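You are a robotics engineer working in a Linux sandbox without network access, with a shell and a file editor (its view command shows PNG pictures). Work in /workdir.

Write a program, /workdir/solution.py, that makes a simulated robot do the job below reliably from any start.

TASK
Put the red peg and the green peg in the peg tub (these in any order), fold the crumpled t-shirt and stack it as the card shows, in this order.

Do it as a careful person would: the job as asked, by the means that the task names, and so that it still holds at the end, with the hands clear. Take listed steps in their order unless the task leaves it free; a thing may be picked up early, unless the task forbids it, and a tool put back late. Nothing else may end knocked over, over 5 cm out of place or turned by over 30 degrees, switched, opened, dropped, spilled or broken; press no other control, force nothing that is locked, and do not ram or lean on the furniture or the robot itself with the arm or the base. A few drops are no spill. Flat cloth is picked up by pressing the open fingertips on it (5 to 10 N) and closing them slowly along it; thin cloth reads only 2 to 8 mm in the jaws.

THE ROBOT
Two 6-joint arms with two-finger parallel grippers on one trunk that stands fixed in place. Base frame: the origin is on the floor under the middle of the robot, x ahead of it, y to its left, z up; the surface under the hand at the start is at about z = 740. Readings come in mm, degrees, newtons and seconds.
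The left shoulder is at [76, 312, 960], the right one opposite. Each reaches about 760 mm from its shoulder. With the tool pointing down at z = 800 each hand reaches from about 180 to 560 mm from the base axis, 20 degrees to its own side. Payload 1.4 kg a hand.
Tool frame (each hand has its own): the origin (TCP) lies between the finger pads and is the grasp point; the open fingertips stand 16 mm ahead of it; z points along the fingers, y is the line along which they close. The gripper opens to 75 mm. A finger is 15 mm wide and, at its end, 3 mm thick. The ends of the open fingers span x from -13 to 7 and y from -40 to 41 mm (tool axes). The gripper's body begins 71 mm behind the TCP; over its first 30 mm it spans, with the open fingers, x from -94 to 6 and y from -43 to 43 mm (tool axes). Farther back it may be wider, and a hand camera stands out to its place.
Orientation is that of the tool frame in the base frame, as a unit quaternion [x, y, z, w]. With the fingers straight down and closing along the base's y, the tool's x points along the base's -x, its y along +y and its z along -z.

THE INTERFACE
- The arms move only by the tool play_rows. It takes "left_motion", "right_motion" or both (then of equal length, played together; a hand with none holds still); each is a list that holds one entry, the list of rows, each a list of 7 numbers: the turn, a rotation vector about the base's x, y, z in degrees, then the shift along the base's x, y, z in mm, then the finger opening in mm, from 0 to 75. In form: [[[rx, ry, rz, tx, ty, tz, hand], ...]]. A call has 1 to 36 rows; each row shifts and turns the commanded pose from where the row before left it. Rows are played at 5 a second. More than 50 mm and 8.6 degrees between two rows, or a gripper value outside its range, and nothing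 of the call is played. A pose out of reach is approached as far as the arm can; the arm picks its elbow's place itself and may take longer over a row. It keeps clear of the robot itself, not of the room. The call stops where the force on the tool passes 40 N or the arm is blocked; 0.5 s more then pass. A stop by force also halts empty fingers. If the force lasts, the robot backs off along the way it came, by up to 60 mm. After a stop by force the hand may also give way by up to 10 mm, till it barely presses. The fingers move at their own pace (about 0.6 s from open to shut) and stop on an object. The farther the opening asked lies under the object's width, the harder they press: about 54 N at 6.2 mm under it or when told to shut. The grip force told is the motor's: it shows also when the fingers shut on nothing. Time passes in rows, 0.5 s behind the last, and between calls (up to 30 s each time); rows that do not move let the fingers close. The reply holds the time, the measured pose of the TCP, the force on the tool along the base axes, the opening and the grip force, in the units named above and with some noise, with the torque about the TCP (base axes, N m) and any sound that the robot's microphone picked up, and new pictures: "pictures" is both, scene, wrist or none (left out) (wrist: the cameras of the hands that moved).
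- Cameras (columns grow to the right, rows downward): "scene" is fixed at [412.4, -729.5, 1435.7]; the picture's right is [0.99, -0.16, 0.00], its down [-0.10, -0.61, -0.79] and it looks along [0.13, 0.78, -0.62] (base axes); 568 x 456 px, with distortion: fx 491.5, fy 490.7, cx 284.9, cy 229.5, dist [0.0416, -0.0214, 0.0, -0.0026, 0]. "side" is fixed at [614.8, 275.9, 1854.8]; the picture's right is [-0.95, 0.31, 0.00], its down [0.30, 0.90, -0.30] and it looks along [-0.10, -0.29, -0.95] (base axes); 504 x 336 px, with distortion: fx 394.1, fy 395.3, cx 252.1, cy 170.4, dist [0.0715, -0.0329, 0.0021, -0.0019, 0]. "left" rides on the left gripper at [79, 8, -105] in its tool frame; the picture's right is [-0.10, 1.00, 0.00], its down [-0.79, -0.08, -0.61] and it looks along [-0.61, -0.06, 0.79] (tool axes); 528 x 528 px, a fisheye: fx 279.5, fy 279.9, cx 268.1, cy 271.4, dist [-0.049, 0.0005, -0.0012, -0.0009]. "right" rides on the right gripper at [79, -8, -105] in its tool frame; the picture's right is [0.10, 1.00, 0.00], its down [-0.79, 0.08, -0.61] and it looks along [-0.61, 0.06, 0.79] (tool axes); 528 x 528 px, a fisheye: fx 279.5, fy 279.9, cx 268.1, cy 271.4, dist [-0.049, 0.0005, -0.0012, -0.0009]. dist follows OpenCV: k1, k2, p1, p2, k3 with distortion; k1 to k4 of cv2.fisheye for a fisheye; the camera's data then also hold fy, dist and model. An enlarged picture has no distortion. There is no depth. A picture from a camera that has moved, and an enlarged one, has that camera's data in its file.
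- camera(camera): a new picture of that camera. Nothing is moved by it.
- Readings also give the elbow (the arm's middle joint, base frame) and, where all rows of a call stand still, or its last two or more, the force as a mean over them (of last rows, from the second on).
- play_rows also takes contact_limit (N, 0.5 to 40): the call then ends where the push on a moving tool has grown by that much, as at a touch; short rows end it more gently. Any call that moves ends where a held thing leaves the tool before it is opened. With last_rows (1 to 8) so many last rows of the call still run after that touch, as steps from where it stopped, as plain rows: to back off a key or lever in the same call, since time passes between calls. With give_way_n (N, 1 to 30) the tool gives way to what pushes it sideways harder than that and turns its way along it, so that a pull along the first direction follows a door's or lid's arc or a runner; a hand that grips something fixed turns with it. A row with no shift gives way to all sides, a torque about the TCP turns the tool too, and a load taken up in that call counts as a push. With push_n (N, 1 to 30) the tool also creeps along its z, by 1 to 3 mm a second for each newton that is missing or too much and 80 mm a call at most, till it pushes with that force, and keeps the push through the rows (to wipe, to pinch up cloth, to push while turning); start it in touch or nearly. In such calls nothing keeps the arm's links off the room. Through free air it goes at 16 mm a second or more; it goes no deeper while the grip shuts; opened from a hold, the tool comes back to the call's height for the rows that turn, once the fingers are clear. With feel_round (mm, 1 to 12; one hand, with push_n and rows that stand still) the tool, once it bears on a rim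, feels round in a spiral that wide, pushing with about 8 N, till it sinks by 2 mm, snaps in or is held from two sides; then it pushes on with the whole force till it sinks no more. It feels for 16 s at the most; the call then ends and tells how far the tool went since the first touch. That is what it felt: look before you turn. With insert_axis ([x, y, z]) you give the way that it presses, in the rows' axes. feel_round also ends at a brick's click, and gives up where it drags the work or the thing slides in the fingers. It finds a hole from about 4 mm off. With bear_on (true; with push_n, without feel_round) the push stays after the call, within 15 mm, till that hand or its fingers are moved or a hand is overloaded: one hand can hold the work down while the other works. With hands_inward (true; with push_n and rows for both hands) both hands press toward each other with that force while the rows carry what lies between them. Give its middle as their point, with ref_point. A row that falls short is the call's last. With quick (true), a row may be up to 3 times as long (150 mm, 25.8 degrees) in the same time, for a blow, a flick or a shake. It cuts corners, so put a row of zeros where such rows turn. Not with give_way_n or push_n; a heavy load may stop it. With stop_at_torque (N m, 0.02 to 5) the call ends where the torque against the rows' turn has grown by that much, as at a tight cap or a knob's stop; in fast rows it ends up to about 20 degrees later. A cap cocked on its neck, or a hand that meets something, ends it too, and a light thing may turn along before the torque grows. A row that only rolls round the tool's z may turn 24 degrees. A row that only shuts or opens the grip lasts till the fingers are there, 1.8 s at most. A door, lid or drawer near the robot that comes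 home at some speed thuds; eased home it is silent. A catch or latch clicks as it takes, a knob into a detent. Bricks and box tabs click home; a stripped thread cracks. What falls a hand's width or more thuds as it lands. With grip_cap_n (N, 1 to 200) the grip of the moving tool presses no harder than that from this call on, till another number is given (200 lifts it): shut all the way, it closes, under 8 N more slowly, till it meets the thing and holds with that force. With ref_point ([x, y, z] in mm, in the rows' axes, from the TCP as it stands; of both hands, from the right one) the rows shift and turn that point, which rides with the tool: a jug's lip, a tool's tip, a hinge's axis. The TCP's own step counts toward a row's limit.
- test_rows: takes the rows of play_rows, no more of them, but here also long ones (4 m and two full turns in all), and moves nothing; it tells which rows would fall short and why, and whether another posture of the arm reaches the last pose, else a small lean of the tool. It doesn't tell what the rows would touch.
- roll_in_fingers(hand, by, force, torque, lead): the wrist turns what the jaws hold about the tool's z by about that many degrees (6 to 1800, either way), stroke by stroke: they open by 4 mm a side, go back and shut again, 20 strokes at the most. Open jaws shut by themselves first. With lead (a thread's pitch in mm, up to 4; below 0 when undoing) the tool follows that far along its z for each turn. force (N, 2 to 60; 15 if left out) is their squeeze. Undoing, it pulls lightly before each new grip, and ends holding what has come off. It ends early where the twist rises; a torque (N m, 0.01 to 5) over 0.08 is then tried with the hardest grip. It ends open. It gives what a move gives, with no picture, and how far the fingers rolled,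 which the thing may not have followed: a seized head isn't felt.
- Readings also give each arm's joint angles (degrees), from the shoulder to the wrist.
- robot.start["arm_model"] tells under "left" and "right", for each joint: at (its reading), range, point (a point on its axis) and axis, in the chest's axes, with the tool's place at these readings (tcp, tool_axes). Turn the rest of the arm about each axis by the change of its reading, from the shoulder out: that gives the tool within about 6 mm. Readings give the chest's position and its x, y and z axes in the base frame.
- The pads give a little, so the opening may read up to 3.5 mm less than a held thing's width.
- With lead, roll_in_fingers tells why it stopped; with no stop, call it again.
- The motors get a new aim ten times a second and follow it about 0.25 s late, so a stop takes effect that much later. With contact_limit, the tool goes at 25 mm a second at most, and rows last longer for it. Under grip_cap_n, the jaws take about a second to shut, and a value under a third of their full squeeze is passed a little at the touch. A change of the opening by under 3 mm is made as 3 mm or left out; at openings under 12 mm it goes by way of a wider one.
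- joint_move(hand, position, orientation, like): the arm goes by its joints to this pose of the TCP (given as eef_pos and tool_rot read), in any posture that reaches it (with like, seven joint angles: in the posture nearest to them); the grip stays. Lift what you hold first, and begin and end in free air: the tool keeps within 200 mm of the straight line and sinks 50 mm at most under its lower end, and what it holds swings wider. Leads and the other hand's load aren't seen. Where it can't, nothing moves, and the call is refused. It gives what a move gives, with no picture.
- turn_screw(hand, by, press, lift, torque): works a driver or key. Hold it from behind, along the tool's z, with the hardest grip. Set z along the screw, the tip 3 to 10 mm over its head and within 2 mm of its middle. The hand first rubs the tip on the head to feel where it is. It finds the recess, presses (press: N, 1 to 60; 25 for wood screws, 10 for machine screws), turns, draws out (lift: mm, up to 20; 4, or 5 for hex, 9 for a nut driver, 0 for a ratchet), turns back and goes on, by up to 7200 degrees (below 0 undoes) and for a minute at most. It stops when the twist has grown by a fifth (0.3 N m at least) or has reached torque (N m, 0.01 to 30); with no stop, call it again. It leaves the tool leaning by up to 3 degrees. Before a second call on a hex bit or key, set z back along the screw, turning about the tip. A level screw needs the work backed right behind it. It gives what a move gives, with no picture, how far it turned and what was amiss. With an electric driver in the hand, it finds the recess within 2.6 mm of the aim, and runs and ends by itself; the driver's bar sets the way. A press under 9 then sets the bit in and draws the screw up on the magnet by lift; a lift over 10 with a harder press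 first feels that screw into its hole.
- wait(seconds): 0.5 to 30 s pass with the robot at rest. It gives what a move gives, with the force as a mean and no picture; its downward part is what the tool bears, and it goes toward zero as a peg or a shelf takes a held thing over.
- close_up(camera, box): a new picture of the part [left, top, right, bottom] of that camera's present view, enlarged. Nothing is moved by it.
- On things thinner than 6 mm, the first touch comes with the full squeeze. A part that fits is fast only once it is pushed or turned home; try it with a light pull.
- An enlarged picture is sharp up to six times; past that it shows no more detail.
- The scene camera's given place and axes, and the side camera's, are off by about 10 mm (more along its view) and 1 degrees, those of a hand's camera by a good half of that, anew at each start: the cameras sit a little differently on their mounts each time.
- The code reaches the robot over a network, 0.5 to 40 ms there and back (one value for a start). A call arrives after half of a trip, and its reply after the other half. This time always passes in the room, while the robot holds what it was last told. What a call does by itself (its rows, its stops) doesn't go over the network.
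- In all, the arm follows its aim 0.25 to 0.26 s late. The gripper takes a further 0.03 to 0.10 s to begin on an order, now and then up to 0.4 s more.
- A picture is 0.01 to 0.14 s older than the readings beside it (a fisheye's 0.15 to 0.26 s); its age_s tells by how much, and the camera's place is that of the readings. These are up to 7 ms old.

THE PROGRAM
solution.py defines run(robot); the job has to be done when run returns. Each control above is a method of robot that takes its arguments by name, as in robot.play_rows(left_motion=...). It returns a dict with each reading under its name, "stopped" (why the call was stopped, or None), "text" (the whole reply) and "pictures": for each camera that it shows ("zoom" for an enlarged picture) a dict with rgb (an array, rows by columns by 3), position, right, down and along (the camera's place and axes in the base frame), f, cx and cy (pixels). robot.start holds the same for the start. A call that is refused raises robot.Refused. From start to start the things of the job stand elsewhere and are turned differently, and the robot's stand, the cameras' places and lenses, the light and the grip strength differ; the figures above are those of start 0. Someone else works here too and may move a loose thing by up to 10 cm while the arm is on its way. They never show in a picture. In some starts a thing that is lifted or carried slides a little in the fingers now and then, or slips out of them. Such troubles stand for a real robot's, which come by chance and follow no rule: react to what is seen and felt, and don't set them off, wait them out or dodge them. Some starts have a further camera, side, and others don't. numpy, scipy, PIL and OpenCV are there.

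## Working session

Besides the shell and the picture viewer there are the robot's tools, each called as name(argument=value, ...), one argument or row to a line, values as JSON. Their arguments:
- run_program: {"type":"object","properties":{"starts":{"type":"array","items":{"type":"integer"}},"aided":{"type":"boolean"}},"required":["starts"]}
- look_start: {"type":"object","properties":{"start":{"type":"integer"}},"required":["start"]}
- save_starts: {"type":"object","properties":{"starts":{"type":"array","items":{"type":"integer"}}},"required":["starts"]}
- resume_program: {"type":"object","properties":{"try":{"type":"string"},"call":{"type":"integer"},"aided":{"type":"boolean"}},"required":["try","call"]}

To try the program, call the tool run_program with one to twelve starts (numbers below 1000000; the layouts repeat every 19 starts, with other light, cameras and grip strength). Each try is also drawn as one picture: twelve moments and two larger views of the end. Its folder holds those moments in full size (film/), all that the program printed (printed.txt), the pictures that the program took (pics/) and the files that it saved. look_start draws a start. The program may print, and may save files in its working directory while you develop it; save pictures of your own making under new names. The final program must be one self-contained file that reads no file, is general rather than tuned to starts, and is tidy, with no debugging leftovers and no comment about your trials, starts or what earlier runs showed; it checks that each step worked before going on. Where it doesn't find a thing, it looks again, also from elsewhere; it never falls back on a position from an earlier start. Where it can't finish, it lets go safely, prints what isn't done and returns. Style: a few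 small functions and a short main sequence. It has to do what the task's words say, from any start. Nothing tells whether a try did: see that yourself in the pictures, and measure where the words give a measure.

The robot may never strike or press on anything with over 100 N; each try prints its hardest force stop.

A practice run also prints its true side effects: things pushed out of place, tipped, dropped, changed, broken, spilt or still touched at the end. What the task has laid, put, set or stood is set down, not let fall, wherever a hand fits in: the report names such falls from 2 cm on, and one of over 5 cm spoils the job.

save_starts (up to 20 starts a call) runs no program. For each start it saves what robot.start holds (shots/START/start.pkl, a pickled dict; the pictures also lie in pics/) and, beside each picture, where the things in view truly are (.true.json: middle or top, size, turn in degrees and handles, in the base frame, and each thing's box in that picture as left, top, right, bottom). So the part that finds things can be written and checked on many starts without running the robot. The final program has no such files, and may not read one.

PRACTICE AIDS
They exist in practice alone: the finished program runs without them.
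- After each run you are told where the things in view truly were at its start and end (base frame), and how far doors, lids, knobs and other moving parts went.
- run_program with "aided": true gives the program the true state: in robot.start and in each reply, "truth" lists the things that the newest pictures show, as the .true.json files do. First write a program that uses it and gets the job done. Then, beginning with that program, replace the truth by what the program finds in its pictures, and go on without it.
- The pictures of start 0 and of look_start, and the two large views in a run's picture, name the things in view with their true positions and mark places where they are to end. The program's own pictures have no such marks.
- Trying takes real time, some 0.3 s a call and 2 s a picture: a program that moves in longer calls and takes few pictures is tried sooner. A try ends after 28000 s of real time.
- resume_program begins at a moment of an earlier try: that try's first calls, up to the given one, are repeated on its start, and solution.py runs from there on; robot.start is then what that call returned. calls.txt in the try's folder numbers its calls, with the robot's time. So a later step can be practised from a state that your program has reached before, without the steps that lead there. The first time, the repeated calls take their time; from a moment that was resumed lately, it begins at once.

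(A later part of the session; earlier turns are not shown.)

run_program(
  starts=[0,1,2,5,7,10,11,13,14,15,17,18],
  aided=true,
)

```text
start 0: the program ran to its end; ended at 272 s after 177 calls; force stops 0; side effects: none; picture: runs/035_start0/film.png
truly, at the start (base frame, mm): red peg middle [528.0, 279.0, 747.0], turned -81.0 degrees; peg tub top [612.0, 145.0, 744.0], turned -69.0 degrees; green peg middle [588.0, 2.0, 747.0], turned -97.0 degrees; yellow t-shirt middle [423.0, -103.0, 768.0], its own corners (two of the hem, then the upper outer ends) [[411.0, -158.0, 741.0], [335.0, -71.0, 742.0], [332.0, -78.0, 742.0], [473.0, -118.0, 741.0]], the middle of its top edge [469.0, -44.0, 745.0], 19% lying open; folded yellow t-shirt middle [338.0, 155.0, 771.0], turned -91.0 degrees; folded yellow t-shirt middle [348.0, 145.0, 750.0], turned -93.0 degrees; peg tub middle [612.0, 145.0, 762.0], turned -69.0 degrees
truly, at the end (base frame, mm): red peg middle [600.0, 158.0, 751.0], turned -46.0 degrees; peg tub top [612.0, 145.0, 744.0], turned -69.0 degrees; green peg middle [622.0, 134.0, 762.0], turned -56.0 degrees; yellow t-shirt middle [344.0, -333.0, 751.0], its own corners (two of the hem, then the upper outer ends) [[281.0, -125.0, 750.0], [292.0, -143.0, 753.0], [371.0, -465.0, 753.0], [353.0, -483.0, 748.0]], the middle of its top edge [388.0, -482.0, 742.0], 41% lying open; folded yellow t-shirt middle [338.0, 155.0, 771.0], turned -91.0 degrees; folded yellow t-shirt middle [348.0, 145.0, 750.0], turned -93.0 degrees
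[] 1

start 1: the program ran to its end; ended at 289 s after 177 calls; force stops 0; side effects: none; picture: runs/035_start1/film.png
truly, at the start (base frame, mm): red peg middle [544.0, 384.0, 747.0], turned 161.0 degrees; peg tub top [602.0, 241.0, 744.0], turned -93.0 degrees; green peg middle [524.0, 64.0, 747.0], turned -139.0 degrees; yellow t-shirt middle [431.0, -85.0, 768.0], its own corners (two of the hem, then the upper outer ends) [[399.0, -131.0, 741.0], [363.0, -20.0, 742.0], [358.0, -26.0, 742.0], [472.0, -118.0, 741.0]], the middle of its top edge [497.0, -49.0, 745.0], 19% lying open; folded yellow t-shirt middle [289.0, 263.0, 771.0], turned -81.0 degrees; folded yellow t-shirt middle [303.0, 264.0, 750.0], turned -83.0 degrees
truly, at the end (base frame, mm): red peg middle [604.0, 244.0, 751.0], turned -75.0 degrees; peg tub top [602.0, 241.0, 744.0], turned -93.0 degrees; green peg middle [588.0, 237.0, 751.0], turned 100.0 degrees; yellow t-shirt middle [333.0, -323.0, 755.0], its own corners (two of the hem, then the upper outer ends) [[341.0, -115.0, 759.0], [405.0, -157.0, 742.0], [262.0, -472.0, 767.0], [363.0, -460.0, 750.0]], the middle of its top edge [387.0, -462.0, 742.0], 34% lying open; folded yellow t-shirt middle [289.0, 263.0, 771.0], turned -81.0 degrees; folded yellow t-shirt middle [303.0, 264.0, 750.0], turned -83.0 degrees; peg tub middle [602.0, 241.0, 762.0], turned -93.0 degrees
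[] 1

start 2: the program ran to its end; ended at 428 s after 255 calls; force stops 0; side effects: school tee is still touched; picture: runs/035_start2/film.png
truly, at the start (base frame, mm): red peg middle [480.0, 167.0, 747.0], turned -90.0 degrees; peg tub top [523.0, 34.0, 744.0], turned -121.0 degrees; green peg middle [539.0, 221.0, 747.0], turned -96.0 degrees; yellow t-shirt middle [417.0, -168.0, 768.0], its own corners (two of the hem, then the upper outer ends) [[378.0, -209.0, 741.0], [358.0, -96.0, 742.0], [352.0, -100.0, 742.0], [452.0, -206.0, 741.0]], the middle of its top edge [487.0, -141.0, 745.0], 19% lying open; folded yellow t-shirt middle [280.0, 123.0, 771.0], turned -87.0 degrees; folded yellow t-shirt middle [293.0, 118.0, 750.0], turned -90.0 degrees; peg tub middle [523.0, 34.0, 762.0], turned -121.0 degrees
truly, at the end (base frame, mm): red peg middle [523.0, 51.0, 751.0], turned -131.0 degrees; peg tub top [523.0, 34.0, 744.0], turned -121.0 degrees; green peg middle [535.0, 22.0, 751.0], turned 45.0 degrees; yellow t-shirt middle [258.0, 128.0, 791.0], its own corners (two of the hem, then the upper outer ends) [[378.0, 233.0, 764.0], [361.0, 32.0, 773.0], [329.0, 93.0, 786.0], [282.0, 159.0, 786.0]], the middle of its top edge [323.0, 157.0, 793.0], 36% lying open; folded yellow t-shirt middle [280.0, 123.0, 771.0], turned -87.0 degrees; folded yellow t-shirt middle [293.0, 118.0, 750.0], turned -90.0 degrees; peg tub middle [523.0, 34.0, 762.0], turned -121.0 degrees
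[] 3

start 5: the program ran to its end; ended at 340 s after 213 calls; force stops 0; side effects: none; picture: runs/035_start5/film.png
truly, at the start (base frame, mm): red peg middle [478.0, 160.0, 747.0], turned -53.0 degrees; peg tub top [659.0, 115.0, 744.0], turned -81.0 degrees; green peg middle [555.0, -94.0, 747.0], turned 26.0 degrees; yellow t-shirt middle [395.0, -221.0, 768.0], its own corners (two of the hem, then the upper outer ends) [[379.0, -275.0, 741.0], [310.0, -182.0, 742.0], [306.0, -189.0, 742.0], [444.0, -239.0, 741.0]], the middle of its top edge [445.0, -165.0, 745.0], 19% lying open; folded yellow t-shirt middle [283.0, 70.0, 771.0], turned -85.0 degrees; folded yellow t-shirt middle [296.0, 66.0, 750.0], turned -88.0 degrees
truly, at the end (base frame, mm): red peg middle [664.0, 131.0, 751.0], turned -42.0 degrees; peg tub top [659.0, 115.0, 744.0], turned -81.0 degrees; green peg middle [664.0, 104.0, 751.0], turned -49.0 degrees; yellow t-shirt middle [332.0, -374.0, 754.0], its own corners (two of the hem, then the upper outer ends) [[328.0, -114.0, 744.0], [241.0, -349.0, 753.0], [358.0, -547.0, 748.0], [346.0, -399.0, 741.0]], the middle of its top edge [373.0, -527.0, 745.0], 42% lying open; folded yellow t-shirt middle [283.0, 70.0, 771.0], turned -85.0 degrees; folded yellow t-shirt middle [296.0, 66.0, 750.0], turned -88.0 degrees
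[] 0

start 7: the program ran to its end; ended at 339 s after 216 calls; force stops 0; side effects: none; picture: runs/035_start7/film.png
truly, at the start (base frame, mm): red peg middle [656.0, 147.0, 747.0], turned -7.0 degrees; peg tub top [588.0, -114.0, 744.0], turned -103.0 degrees; green peg middle [392.0, -62.0, 747.0], turned -124.0 degrees; yellow t-shirt middle [483.0, -253.0, 768.0], its own corners (two of the hem, then the upper outer ends) [[471.0, -308.0, 741.0], [395.0, -222.0, 742.0], [392.0, -229.0, 742.0], [533.0, -267.0, 741.0]], the middle of its top edge [528.0, -193.0, 745.0], 19% lying open; peg tub middle [588.0, -114.0, 762.0], turned -103.0 degrees; folded yellow t-shirt middle [339.0, 109.0, 771.0], turned -86.0 degrees; folded yellow t-shirt middle [352.0, 104.0, 750.0], turned -89.0 degrees
truly, at the end (base frame, mm): red peg middle [585.0, -97.0, 751.0], turned -54.0 degrees; peg tub top [584.0, -116.0, 744.0], turned -102.0 degrees; green peg middle [579.0, -136.0, 762.0], turned -115.0 degrees; yellow t-shirt middle [349.0, 100.0, 791.0], its own corners (two of the hem, then the upper outer ends) [[376.0, 198.0, 751.0], [404.0, 11.0, 758.0], [429.0, 77.0, 784.0], [424.0, 175.0, 785.0]], the middle of its top edge [458.0, 61.0, 778.0], 37% lying open; folded yellow t-shirt middle [339.0, 109.0, 771.0], turned -86.0 degrees; folded yellow t-shirt middle [352.0, 104.0, 750.0], turned -89.0 degrees
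[] 3

start 10: the program ran to its end; ended at 351 s after 203 calls; force stops 0; side effects: none; picture: runs/035_start10/film.png
truly, at the start (base frame, mm): red peg middle [519.0, 255.0, 747.0], turned 139.0 degrees; peg tub top [606.0, -23.0, 744.0], turned -90.0 degrees; green peg middle [508.0, 20.0, 747.0], turned -102.0 degrees; yellow t-shirt middle [498.0, -250.0, 768.0], its own corners (two of the hem, then the upper outer ends) [[475.0, -301.0, 741.0], [420.0, -199.0, 742.0], [415.0, -206.0, 742.0], [544.0, -275.0, 741.0]], the middle of its top edge [556.0, -202.0, 745.0], 19% lying open; folded yellow t-shirt middle [336.0, 64.0, 771.0], turned -90.0 degrees; folded yellow t-shirt middle [347.0, 55.0, 750.0], turned -92.0 degrees; peg tub middle [606.0, -23.0, 762.0], turned -90.0 degrees
truly, at the end (base frame, mm): red peg middle [598.0, -9.0, 751.0], turned 118.0 degrees; peg tub top [606.0, -23.0, 744.0], turned -90.0 degrees; green peg middle [622.0, -30.0, 764.0], turned -131.0 degrees; yellow t-shirt middle [330.0, -384.0, 747.0], its own corners (two of the hem, then the upper outer ends) [[457.0, -358.0, 757.0], [259.0, -155.0, 741.0], [479.0, -258.0, 748.0], [251.0, -636.0, 748.0]], the middle of its top edge [436.0, -500.0, 743.0], 58% lying open; folded yellow t-shirt middle [336.0, 64.0, 771.0], turned -90.0 degrees; folded yellow t-shirt middle [347.0, 55.0, 750.0], turned -92.0 degrees
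[] 0

start 11: the program ran to its end; ended at 285 s after 181 calls; force stops 0; side effects: none; picture: runs/035_start11/film.png
truly, at the start (base frame, mm): red peg middle [514.0, 268.0, 747.0], turned 62.0 degrees; peg tub top [624.0, 158.0, 744.0], turned -73.0 degrees; green peg middle [583.0, -59.0, 747.0], turned -95.0 degrees; yellow t-shirt middle [472.0, -200.0, 768.0], its own corners (two of the hem, then the upper outer ends) [[454.0, -253.0, 741.0], [389.0, -158.0, 742.0], [385.0, -165.0, 742.0], [521.0, -220.0, 741.0]], the middle of its top edge [525.0, -147.0, 745.0], 19% lying open; folded yellow t-shirt middle [338.0, 93.0, 771.0], turned -81.0 degrees; folded yellow t-shirt middle [352.0, 92.0, 750.0], turned -84.0 degrees
truly, at the end (base frame, mm): red peg middle [622.0, 169.0, 751.0], turned 100.0 degrees; peg tub top [624.0, 158.0, 744.0], turned -73.0 degrees; green peg middle [652.0, 153.0, 751.0], turned -71.0 degrees; yellow t-shirt middle [283.0, 83.0, 792.0], its own corners (two of the hem, then the upper outer ends) [[405.0, 204.0, 766.0], [374.0, -53.0, 742.0], [336.0, 70.0, 786.0], [317.0, 157.0, 791.0]], the middle of its top edge [351.0, 81.0, 790.0], 34% lying open; folded yellow t-shirt middle [338.0, 93.0, 771.0], turned -81.0 degrees; folded yellow t-shirt middle [352.0, 92.0, 750.0], turned -84.0 degrees
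[] 3

start 13: the program ran to its end; ended at 349 s after 207 calls; force stops 0; side effects: green peg was let fall 2 cm into its place; picture: runs/035_start13/film.png
truly, at the start (base frame, mm): red peg middle [458.0, 167.0, 747.0], turned -80.0 degrees; peg tub top [564.0, 155.0, 744.0], turned -69.0 degrees; green peg middle [591.0, -87.0, 747.0], turned 108.0 degrees; yellow t-shirt middle [398.0, -207.0, 768.0], its own corners (two of the hem, then the upper outer ends) [[356.0, -245.0, 741.0], [347.0, -129.0, 742.0], [340.0, -133.0, 742.0], [430.0, -249.0, 741.0]], the middle of its top edge [471.0, -187.0, 745.0], 19% lying open; folded yellow t-shirt middle [278.0, 148.0, 771.0], turned -89.0 degrees; folded yellow t-shirt middle [289.0, 140.0, 750.0], turned -92.0 degrees; peg tub middle [564.0, 155.0, 762.0], turned -69.0 degrees
truly, at the end (base frame, mm): red peg middle [555.0, 167.0, 751.0], turned -92.0 degrees; peg tub top [564.0, 155.0, 744.0], turned -70.0 degrees; green peg middle [578.0, 152.0, 751.0], turned 93.0 degrees; yellow t-shirt middle [315.0, -431.0, 749.0], its own corners (two of the hem, then the upper outer ends) [[240.0, -148.0, 744.0], [230.0, -415.0, 750.0], [441.0, -629.0, 749.0], [425.0, -421.0, 746.0]], the middle of its top edge [259.0, -603.0, 754.0], 45% lying open; folded yellow t-shirt middle [278.0, 148.0, 771.0], turned -89.0 degrees; folded yellow t-shirt middle [289.0, 140.0, 750.0], turned -92.0 degrees; peg tub middle [564.0, 155.0, 762.0], turned -70.0 degrees
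[] 0

start 14: the program ran to its end; ended at 335 s after 203 calls; force stops 0; side effects: none; picture: runs/035_start14/film.png
truly, at the start (base frame, mm): red peg middle [543.0, 275.0, 747.0], turned -105.0 degrees; peg tub top [651.0, 265.0, 744.0], turned -113.0 degrees; green peg middle [620.0, 32.0, 747.0], turned 142.0 degrees; yellow t-shirt middle [484.0, -160.0, 768.0], its own corners (two of the hem, then the upper outer ends) [[450.0, -205.0, 741.0], [418.0, -94.0, 742.0], [412.0, -99.0, 742.0], [524.0, -194.0, 741.0]], the middle of its top edge [551.0, -126.0, 745.0], 19% lying open; folded yellow t-shirt middle [336.0, 216.0, 771.0], turned -89.0 degrees; folded yellow t-shirt middle [347.0, 208.0, 750.0], turned -91.0 degrees
truly, at the end (base frame, mm): red peg middle [653.0, 274.0, 751.0], turned -145.0 degrees; peg tub top [651.0, 265.0, 744.0], turned -113.0 degrees; green peg middle [648.0, 243.0, 751.0], turned -149.0 degrees; yellow t-shirt middle [361.0, -409.0, 746.0], its own corners (two of the hem, then the upper outer ends) [[424.0, -365.0, 742.0], [255.0, -154.0, 750.0], [570.0, -290.0, 750.0], [249.0, -655.0, 743.0]], the middle of its top edge [482.0, -539.0, 742.0], 73% lying open; folded yellow t-shirt middle [336.0, 216.0, 771.0], turned -89.0 degrees; folded yellow t-shirt middle [347.0, 208.0, 750.0], turned -91.0 degrees
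[] 0

start 15: the program ran to its end; ended at 280 s after 178 calls; force stops 0; side effects: none; picture: runs/035_start15/film.png
truly, at the start (base frame, mm): red peg middle [566.0, 199.0, 747.0], turned -28.0 degrees; peg tub top [617.0, 52.0, 744.0], turned -87.0 degrees; green peg middle [383.0, -14.0, 747.0], turned 146.0 degrees; yellow t-shirt middle [438.0, -199.0, 768.0], its own corners (two of the hem, then the upper outer ends) [[401.0, -241.0, 741.0], [377.0, -128.0, 742.0], [371.0, -133.0, 742.0], [475.0, -236.0, 741.0]], the middle of its top edge [507.0, -170.0, 745.0], 19% lying open; folded yellow t-shirt middle [295.0, 176.0, 771.0], turned -98.0 degrees; folded yellow t-shirt middle [304.0, 161.0, 750.0], turned -101.0 degrees; peg tub middle [617.0, 52.0, 762.0], turned -87.0 degrees
truly, at the end (base frame, mm): red peg middle [619.0, 67.0, 751.0], turned -52.0 degrees; peg tub top [617.0, 52.0, 744.0], turned -87.0 degrees; green peg middle [617.0, 35.0, 751.0], turned 117.0 degrees; yellow t-shirt middle [294.0, -176.0, 754.0], its own corners (two of the hem, then the upper outer ends) [[354.0, -268.0, 750.0], [371.0, -265.0, 742.0], [252.0, -223.0, 750.0], [332.0, -185.0, 747.0]], the middle of its top edge [306.0, -259.0, 741.0], 27% lying open; folded yellow t-shirt middle [295.0, 176.0, 771.0], turned -98.0 degrees; folded yellow t-shirt middle [304.0, 161.0, 750.0], turned -101.0 degrees; peg tub middle [617.0, 52.0, 762.0], turned -87.0 degrees
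CRASH

start 17: the program ran to its end; ended at 327 s after 197 calls; force stops 0; side effects: none; picture: runs/035_start17/film.png
truly, at the start (base frame, mm): red peg middle [552.0, 112.0, 747.0], turned -114.0 degrees; peg tub top [583.0, -26.0, 744.0], turned -28.0 degrees; green peg middle [567.0, 277.0, 747.0], turned 164.0 degrees; yellow t-shirt middle [463.0, -197.0, 768.0], its own corners (two of the hem, then the upper outer ends) [[438.0, -247.0, 741.0], [386.0, -144.0, 742.0], [382.0, -150.0, 742.0], [508.0, -224.0, 741.0]], the middle of its top edge [523.0, -152.0, 745.0], 19% lying open; folded yellow t-shirt middle [313.0, 180.0, 771.0], turned -88.0 degrees; peg tub middle [583.0, -26.0, 762.0], turned -28.0 degrees; folded yellow t-shirt middle [324.0, 173.0, 750.0], turned -91.0 degrees
truly, at the end (base frame, mm): red peg middle [576.0, -23.0, 751.0], turned 151.0 degrees; peg tub top [583.0, -26.0, 744.0], turned -28.0 degrees; green peg middle [592.0, -36.0, 766.0], turned 144.0 degrees; yellow t-shirt middle [279.0, 172.0, 791.0], its own corners (two of the hem, then the upper outer ends) [[379.0, 81.0, 776.0], [380.0, 253.0, 798.0], [328.0, 212.0, 798.0], [346.0, 48.0, 750.0]], the middle of its top edge [359.0, 180.0, 807.0], 33% lying open; folded yellow t-shirt middle [313.0, 180.0, 771.0], turned -88.0 degrees; folded yellow t-shirt middle [324.0, 173.0, 750.0], turned -91.0 degrees
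[] 3

start 18: the program ran to its end; ended at 352 s after 212 calls; force stops 1, the hardest at 40 N; side effects: none; picture: runs/035_start18/film.png
truly, at the start (base frame, mm): red peg middle [522.0, 191.0, 747.0], turned 64.0 degrees; peg tub top [669.0, 175.0, 744.0], turned -83.0 degrees; green peg middle [620.0, -22.0, 747.0], turned -67.0 degrees; yellow t-shirt middle [403.0, -144.0, 768.0], its own corners (two of the hem, then the upper outer ends) [[401.0, -200.0, 741.0], [311.0, -127.0, 742.0], [309.0, -134.0, 742.0], [455.0, -149.0, 741.0]], the middle of its top edge [438.0, -77.0, 745.0], 19% lying open; folded yellow t-shirt middle [337.0, 170.0, 771.0], turned -91.0 degrees; folded yellow t-shirt middle [347.0, 161.0, 750.0], turned -93.0 degrees
truly, at the end (base frame, mm): red peg middle [678.0, 180.0, 751.0], turned -40.0 degrees; peg tub top [669.0, 175.0, 744.0], turned -83.0 degrees; green peg middle [667.0, 157.0, 751.0], turned -33.0 degrees; yellow t-shirt middle [345.0, -389.0, 746.0], its own corners (two of the hem, then the upper outer ends) [[444.0, -359.0, 766.0], [257.0, -145.0, 744.0], [526.0, -260.0, 748.0], [246.0, -641.0, 744.0]], the middle of its top edge [463.0, -510.0, 744.0], 64% lying open; folded yellow t-shirt middle [337.0, 170.0, 771.0], turned -91.0 degrees; folded yellow t-shirt middle [347.0, 161.0, 750.0], turned -93.0 degrees
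[] 0
```

```bash
cd /workdir; ls my; wc -l my/*.py solution.py
```

```text
a.png
b.png
ba.py
build.sh
c1.py
c2.py
c3.py
c4.py
c5.py
c6.py
cam.py
caps.npy
caps.npz
caps2.npz
chain.py
coll.py
d1.py
d2.py
d3.py
d4.py
d5.py
d6.py
d7.py
d8.py
dev.py
e1.py
e10.py
e11.py
e12.py
e13.py
e14.py
e15.py
e16.py
e2.py
e3.py
e4.py
e5.py
e6.py
e7.py
e8.py
e9.py
fold.py
kin.py
ld.py
lg.sh
lib.py
m1.py
m2.py
m3.py
maps.py
mirror.py
mk.sh
mock.py
motion.py
o1
o2
old
pegs.py
pics.py
pk.py
rig.py
rv.py
scene0.png
scene1.png
see.py
shirt.py
show.py
side0.png
side1.png
spread.py
st1.py
st2.py
st3.py
st4.py
st5.py
st6.py
st7.py
st8.py
st9.py
sv.py
t1.py
t2.py
t3.py
t4.py
t5.py
t6.py
t7.py
t8.py
t9.py
tab.py
things.py
tops.py
    84 my/ba.py
     8 my/c1.py
    52 my/c2.py
    11 my/c3.py
    20 my/c4.py
    13 my/c5.py
    46 my/c6.py
    49 my/cam.py
    13 my/chain.py
    11 my/coll.py
    10 my/d1.py
    19 my/d2.py
    21 my/d3.py
    12 my/d4.py
    14 my/d5.py
     9 my/d6.py
    16 my/d7.py
    14 my/d8.py
    58 my/dev.py
    28 my/e1.py
    34 my/e10.py
    41 my/e11.py
    34 my/e12.py
    27 my/e13.py
    24 my/e14.py
    19 my/e15.py
    31 my/e16.py
    96 my/e2.py
    14 my/e3.py
   168 my/e4.py
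    13 my/e5.py
    37 my/e6.py
    11 my/e7.py
    25 my/e8.py
    27 my/e9.py
   121 my/fold.py
   119 my/kin.py
    11 my/ld.py
   141 my/lib.py
     8 my/m1.py
    36 my/m2.py
    71 my/m3.py
    22 my/maps.py
     8 my/mirror.py
    42 my/mock.py
   104 my/motion.py
    86 my/pegs.py
     3 my/pics.py
     9 my/pk.py
   163 my/rig.py
    19 my/rv.py
   203 my/see.py
    89 my/shirt.py
    21 my/show.py
   132 my/spread.py
    22 my/st1.py
    15 my/st2.py
    23 my/st3.py
    24 my/st4.py
    28 my/st5.py
    22 my/st6.py
    26 my/st7.py
    20 my/st8.py
    27 my/st9.py
    25 my/sv.py
    13 my/t1.py
    30 my/t2.py
    24 my/t3.py
    20 my/t4.py
     9 my/t5.py
    27 my/t6.py
     5 my/t7.py
    15 my/t8.py
    14 my/t9.py
    14 my/tab.py
    97 my/things.py
    16 my/tops.py
  1104 solution.py
  4137 total
```

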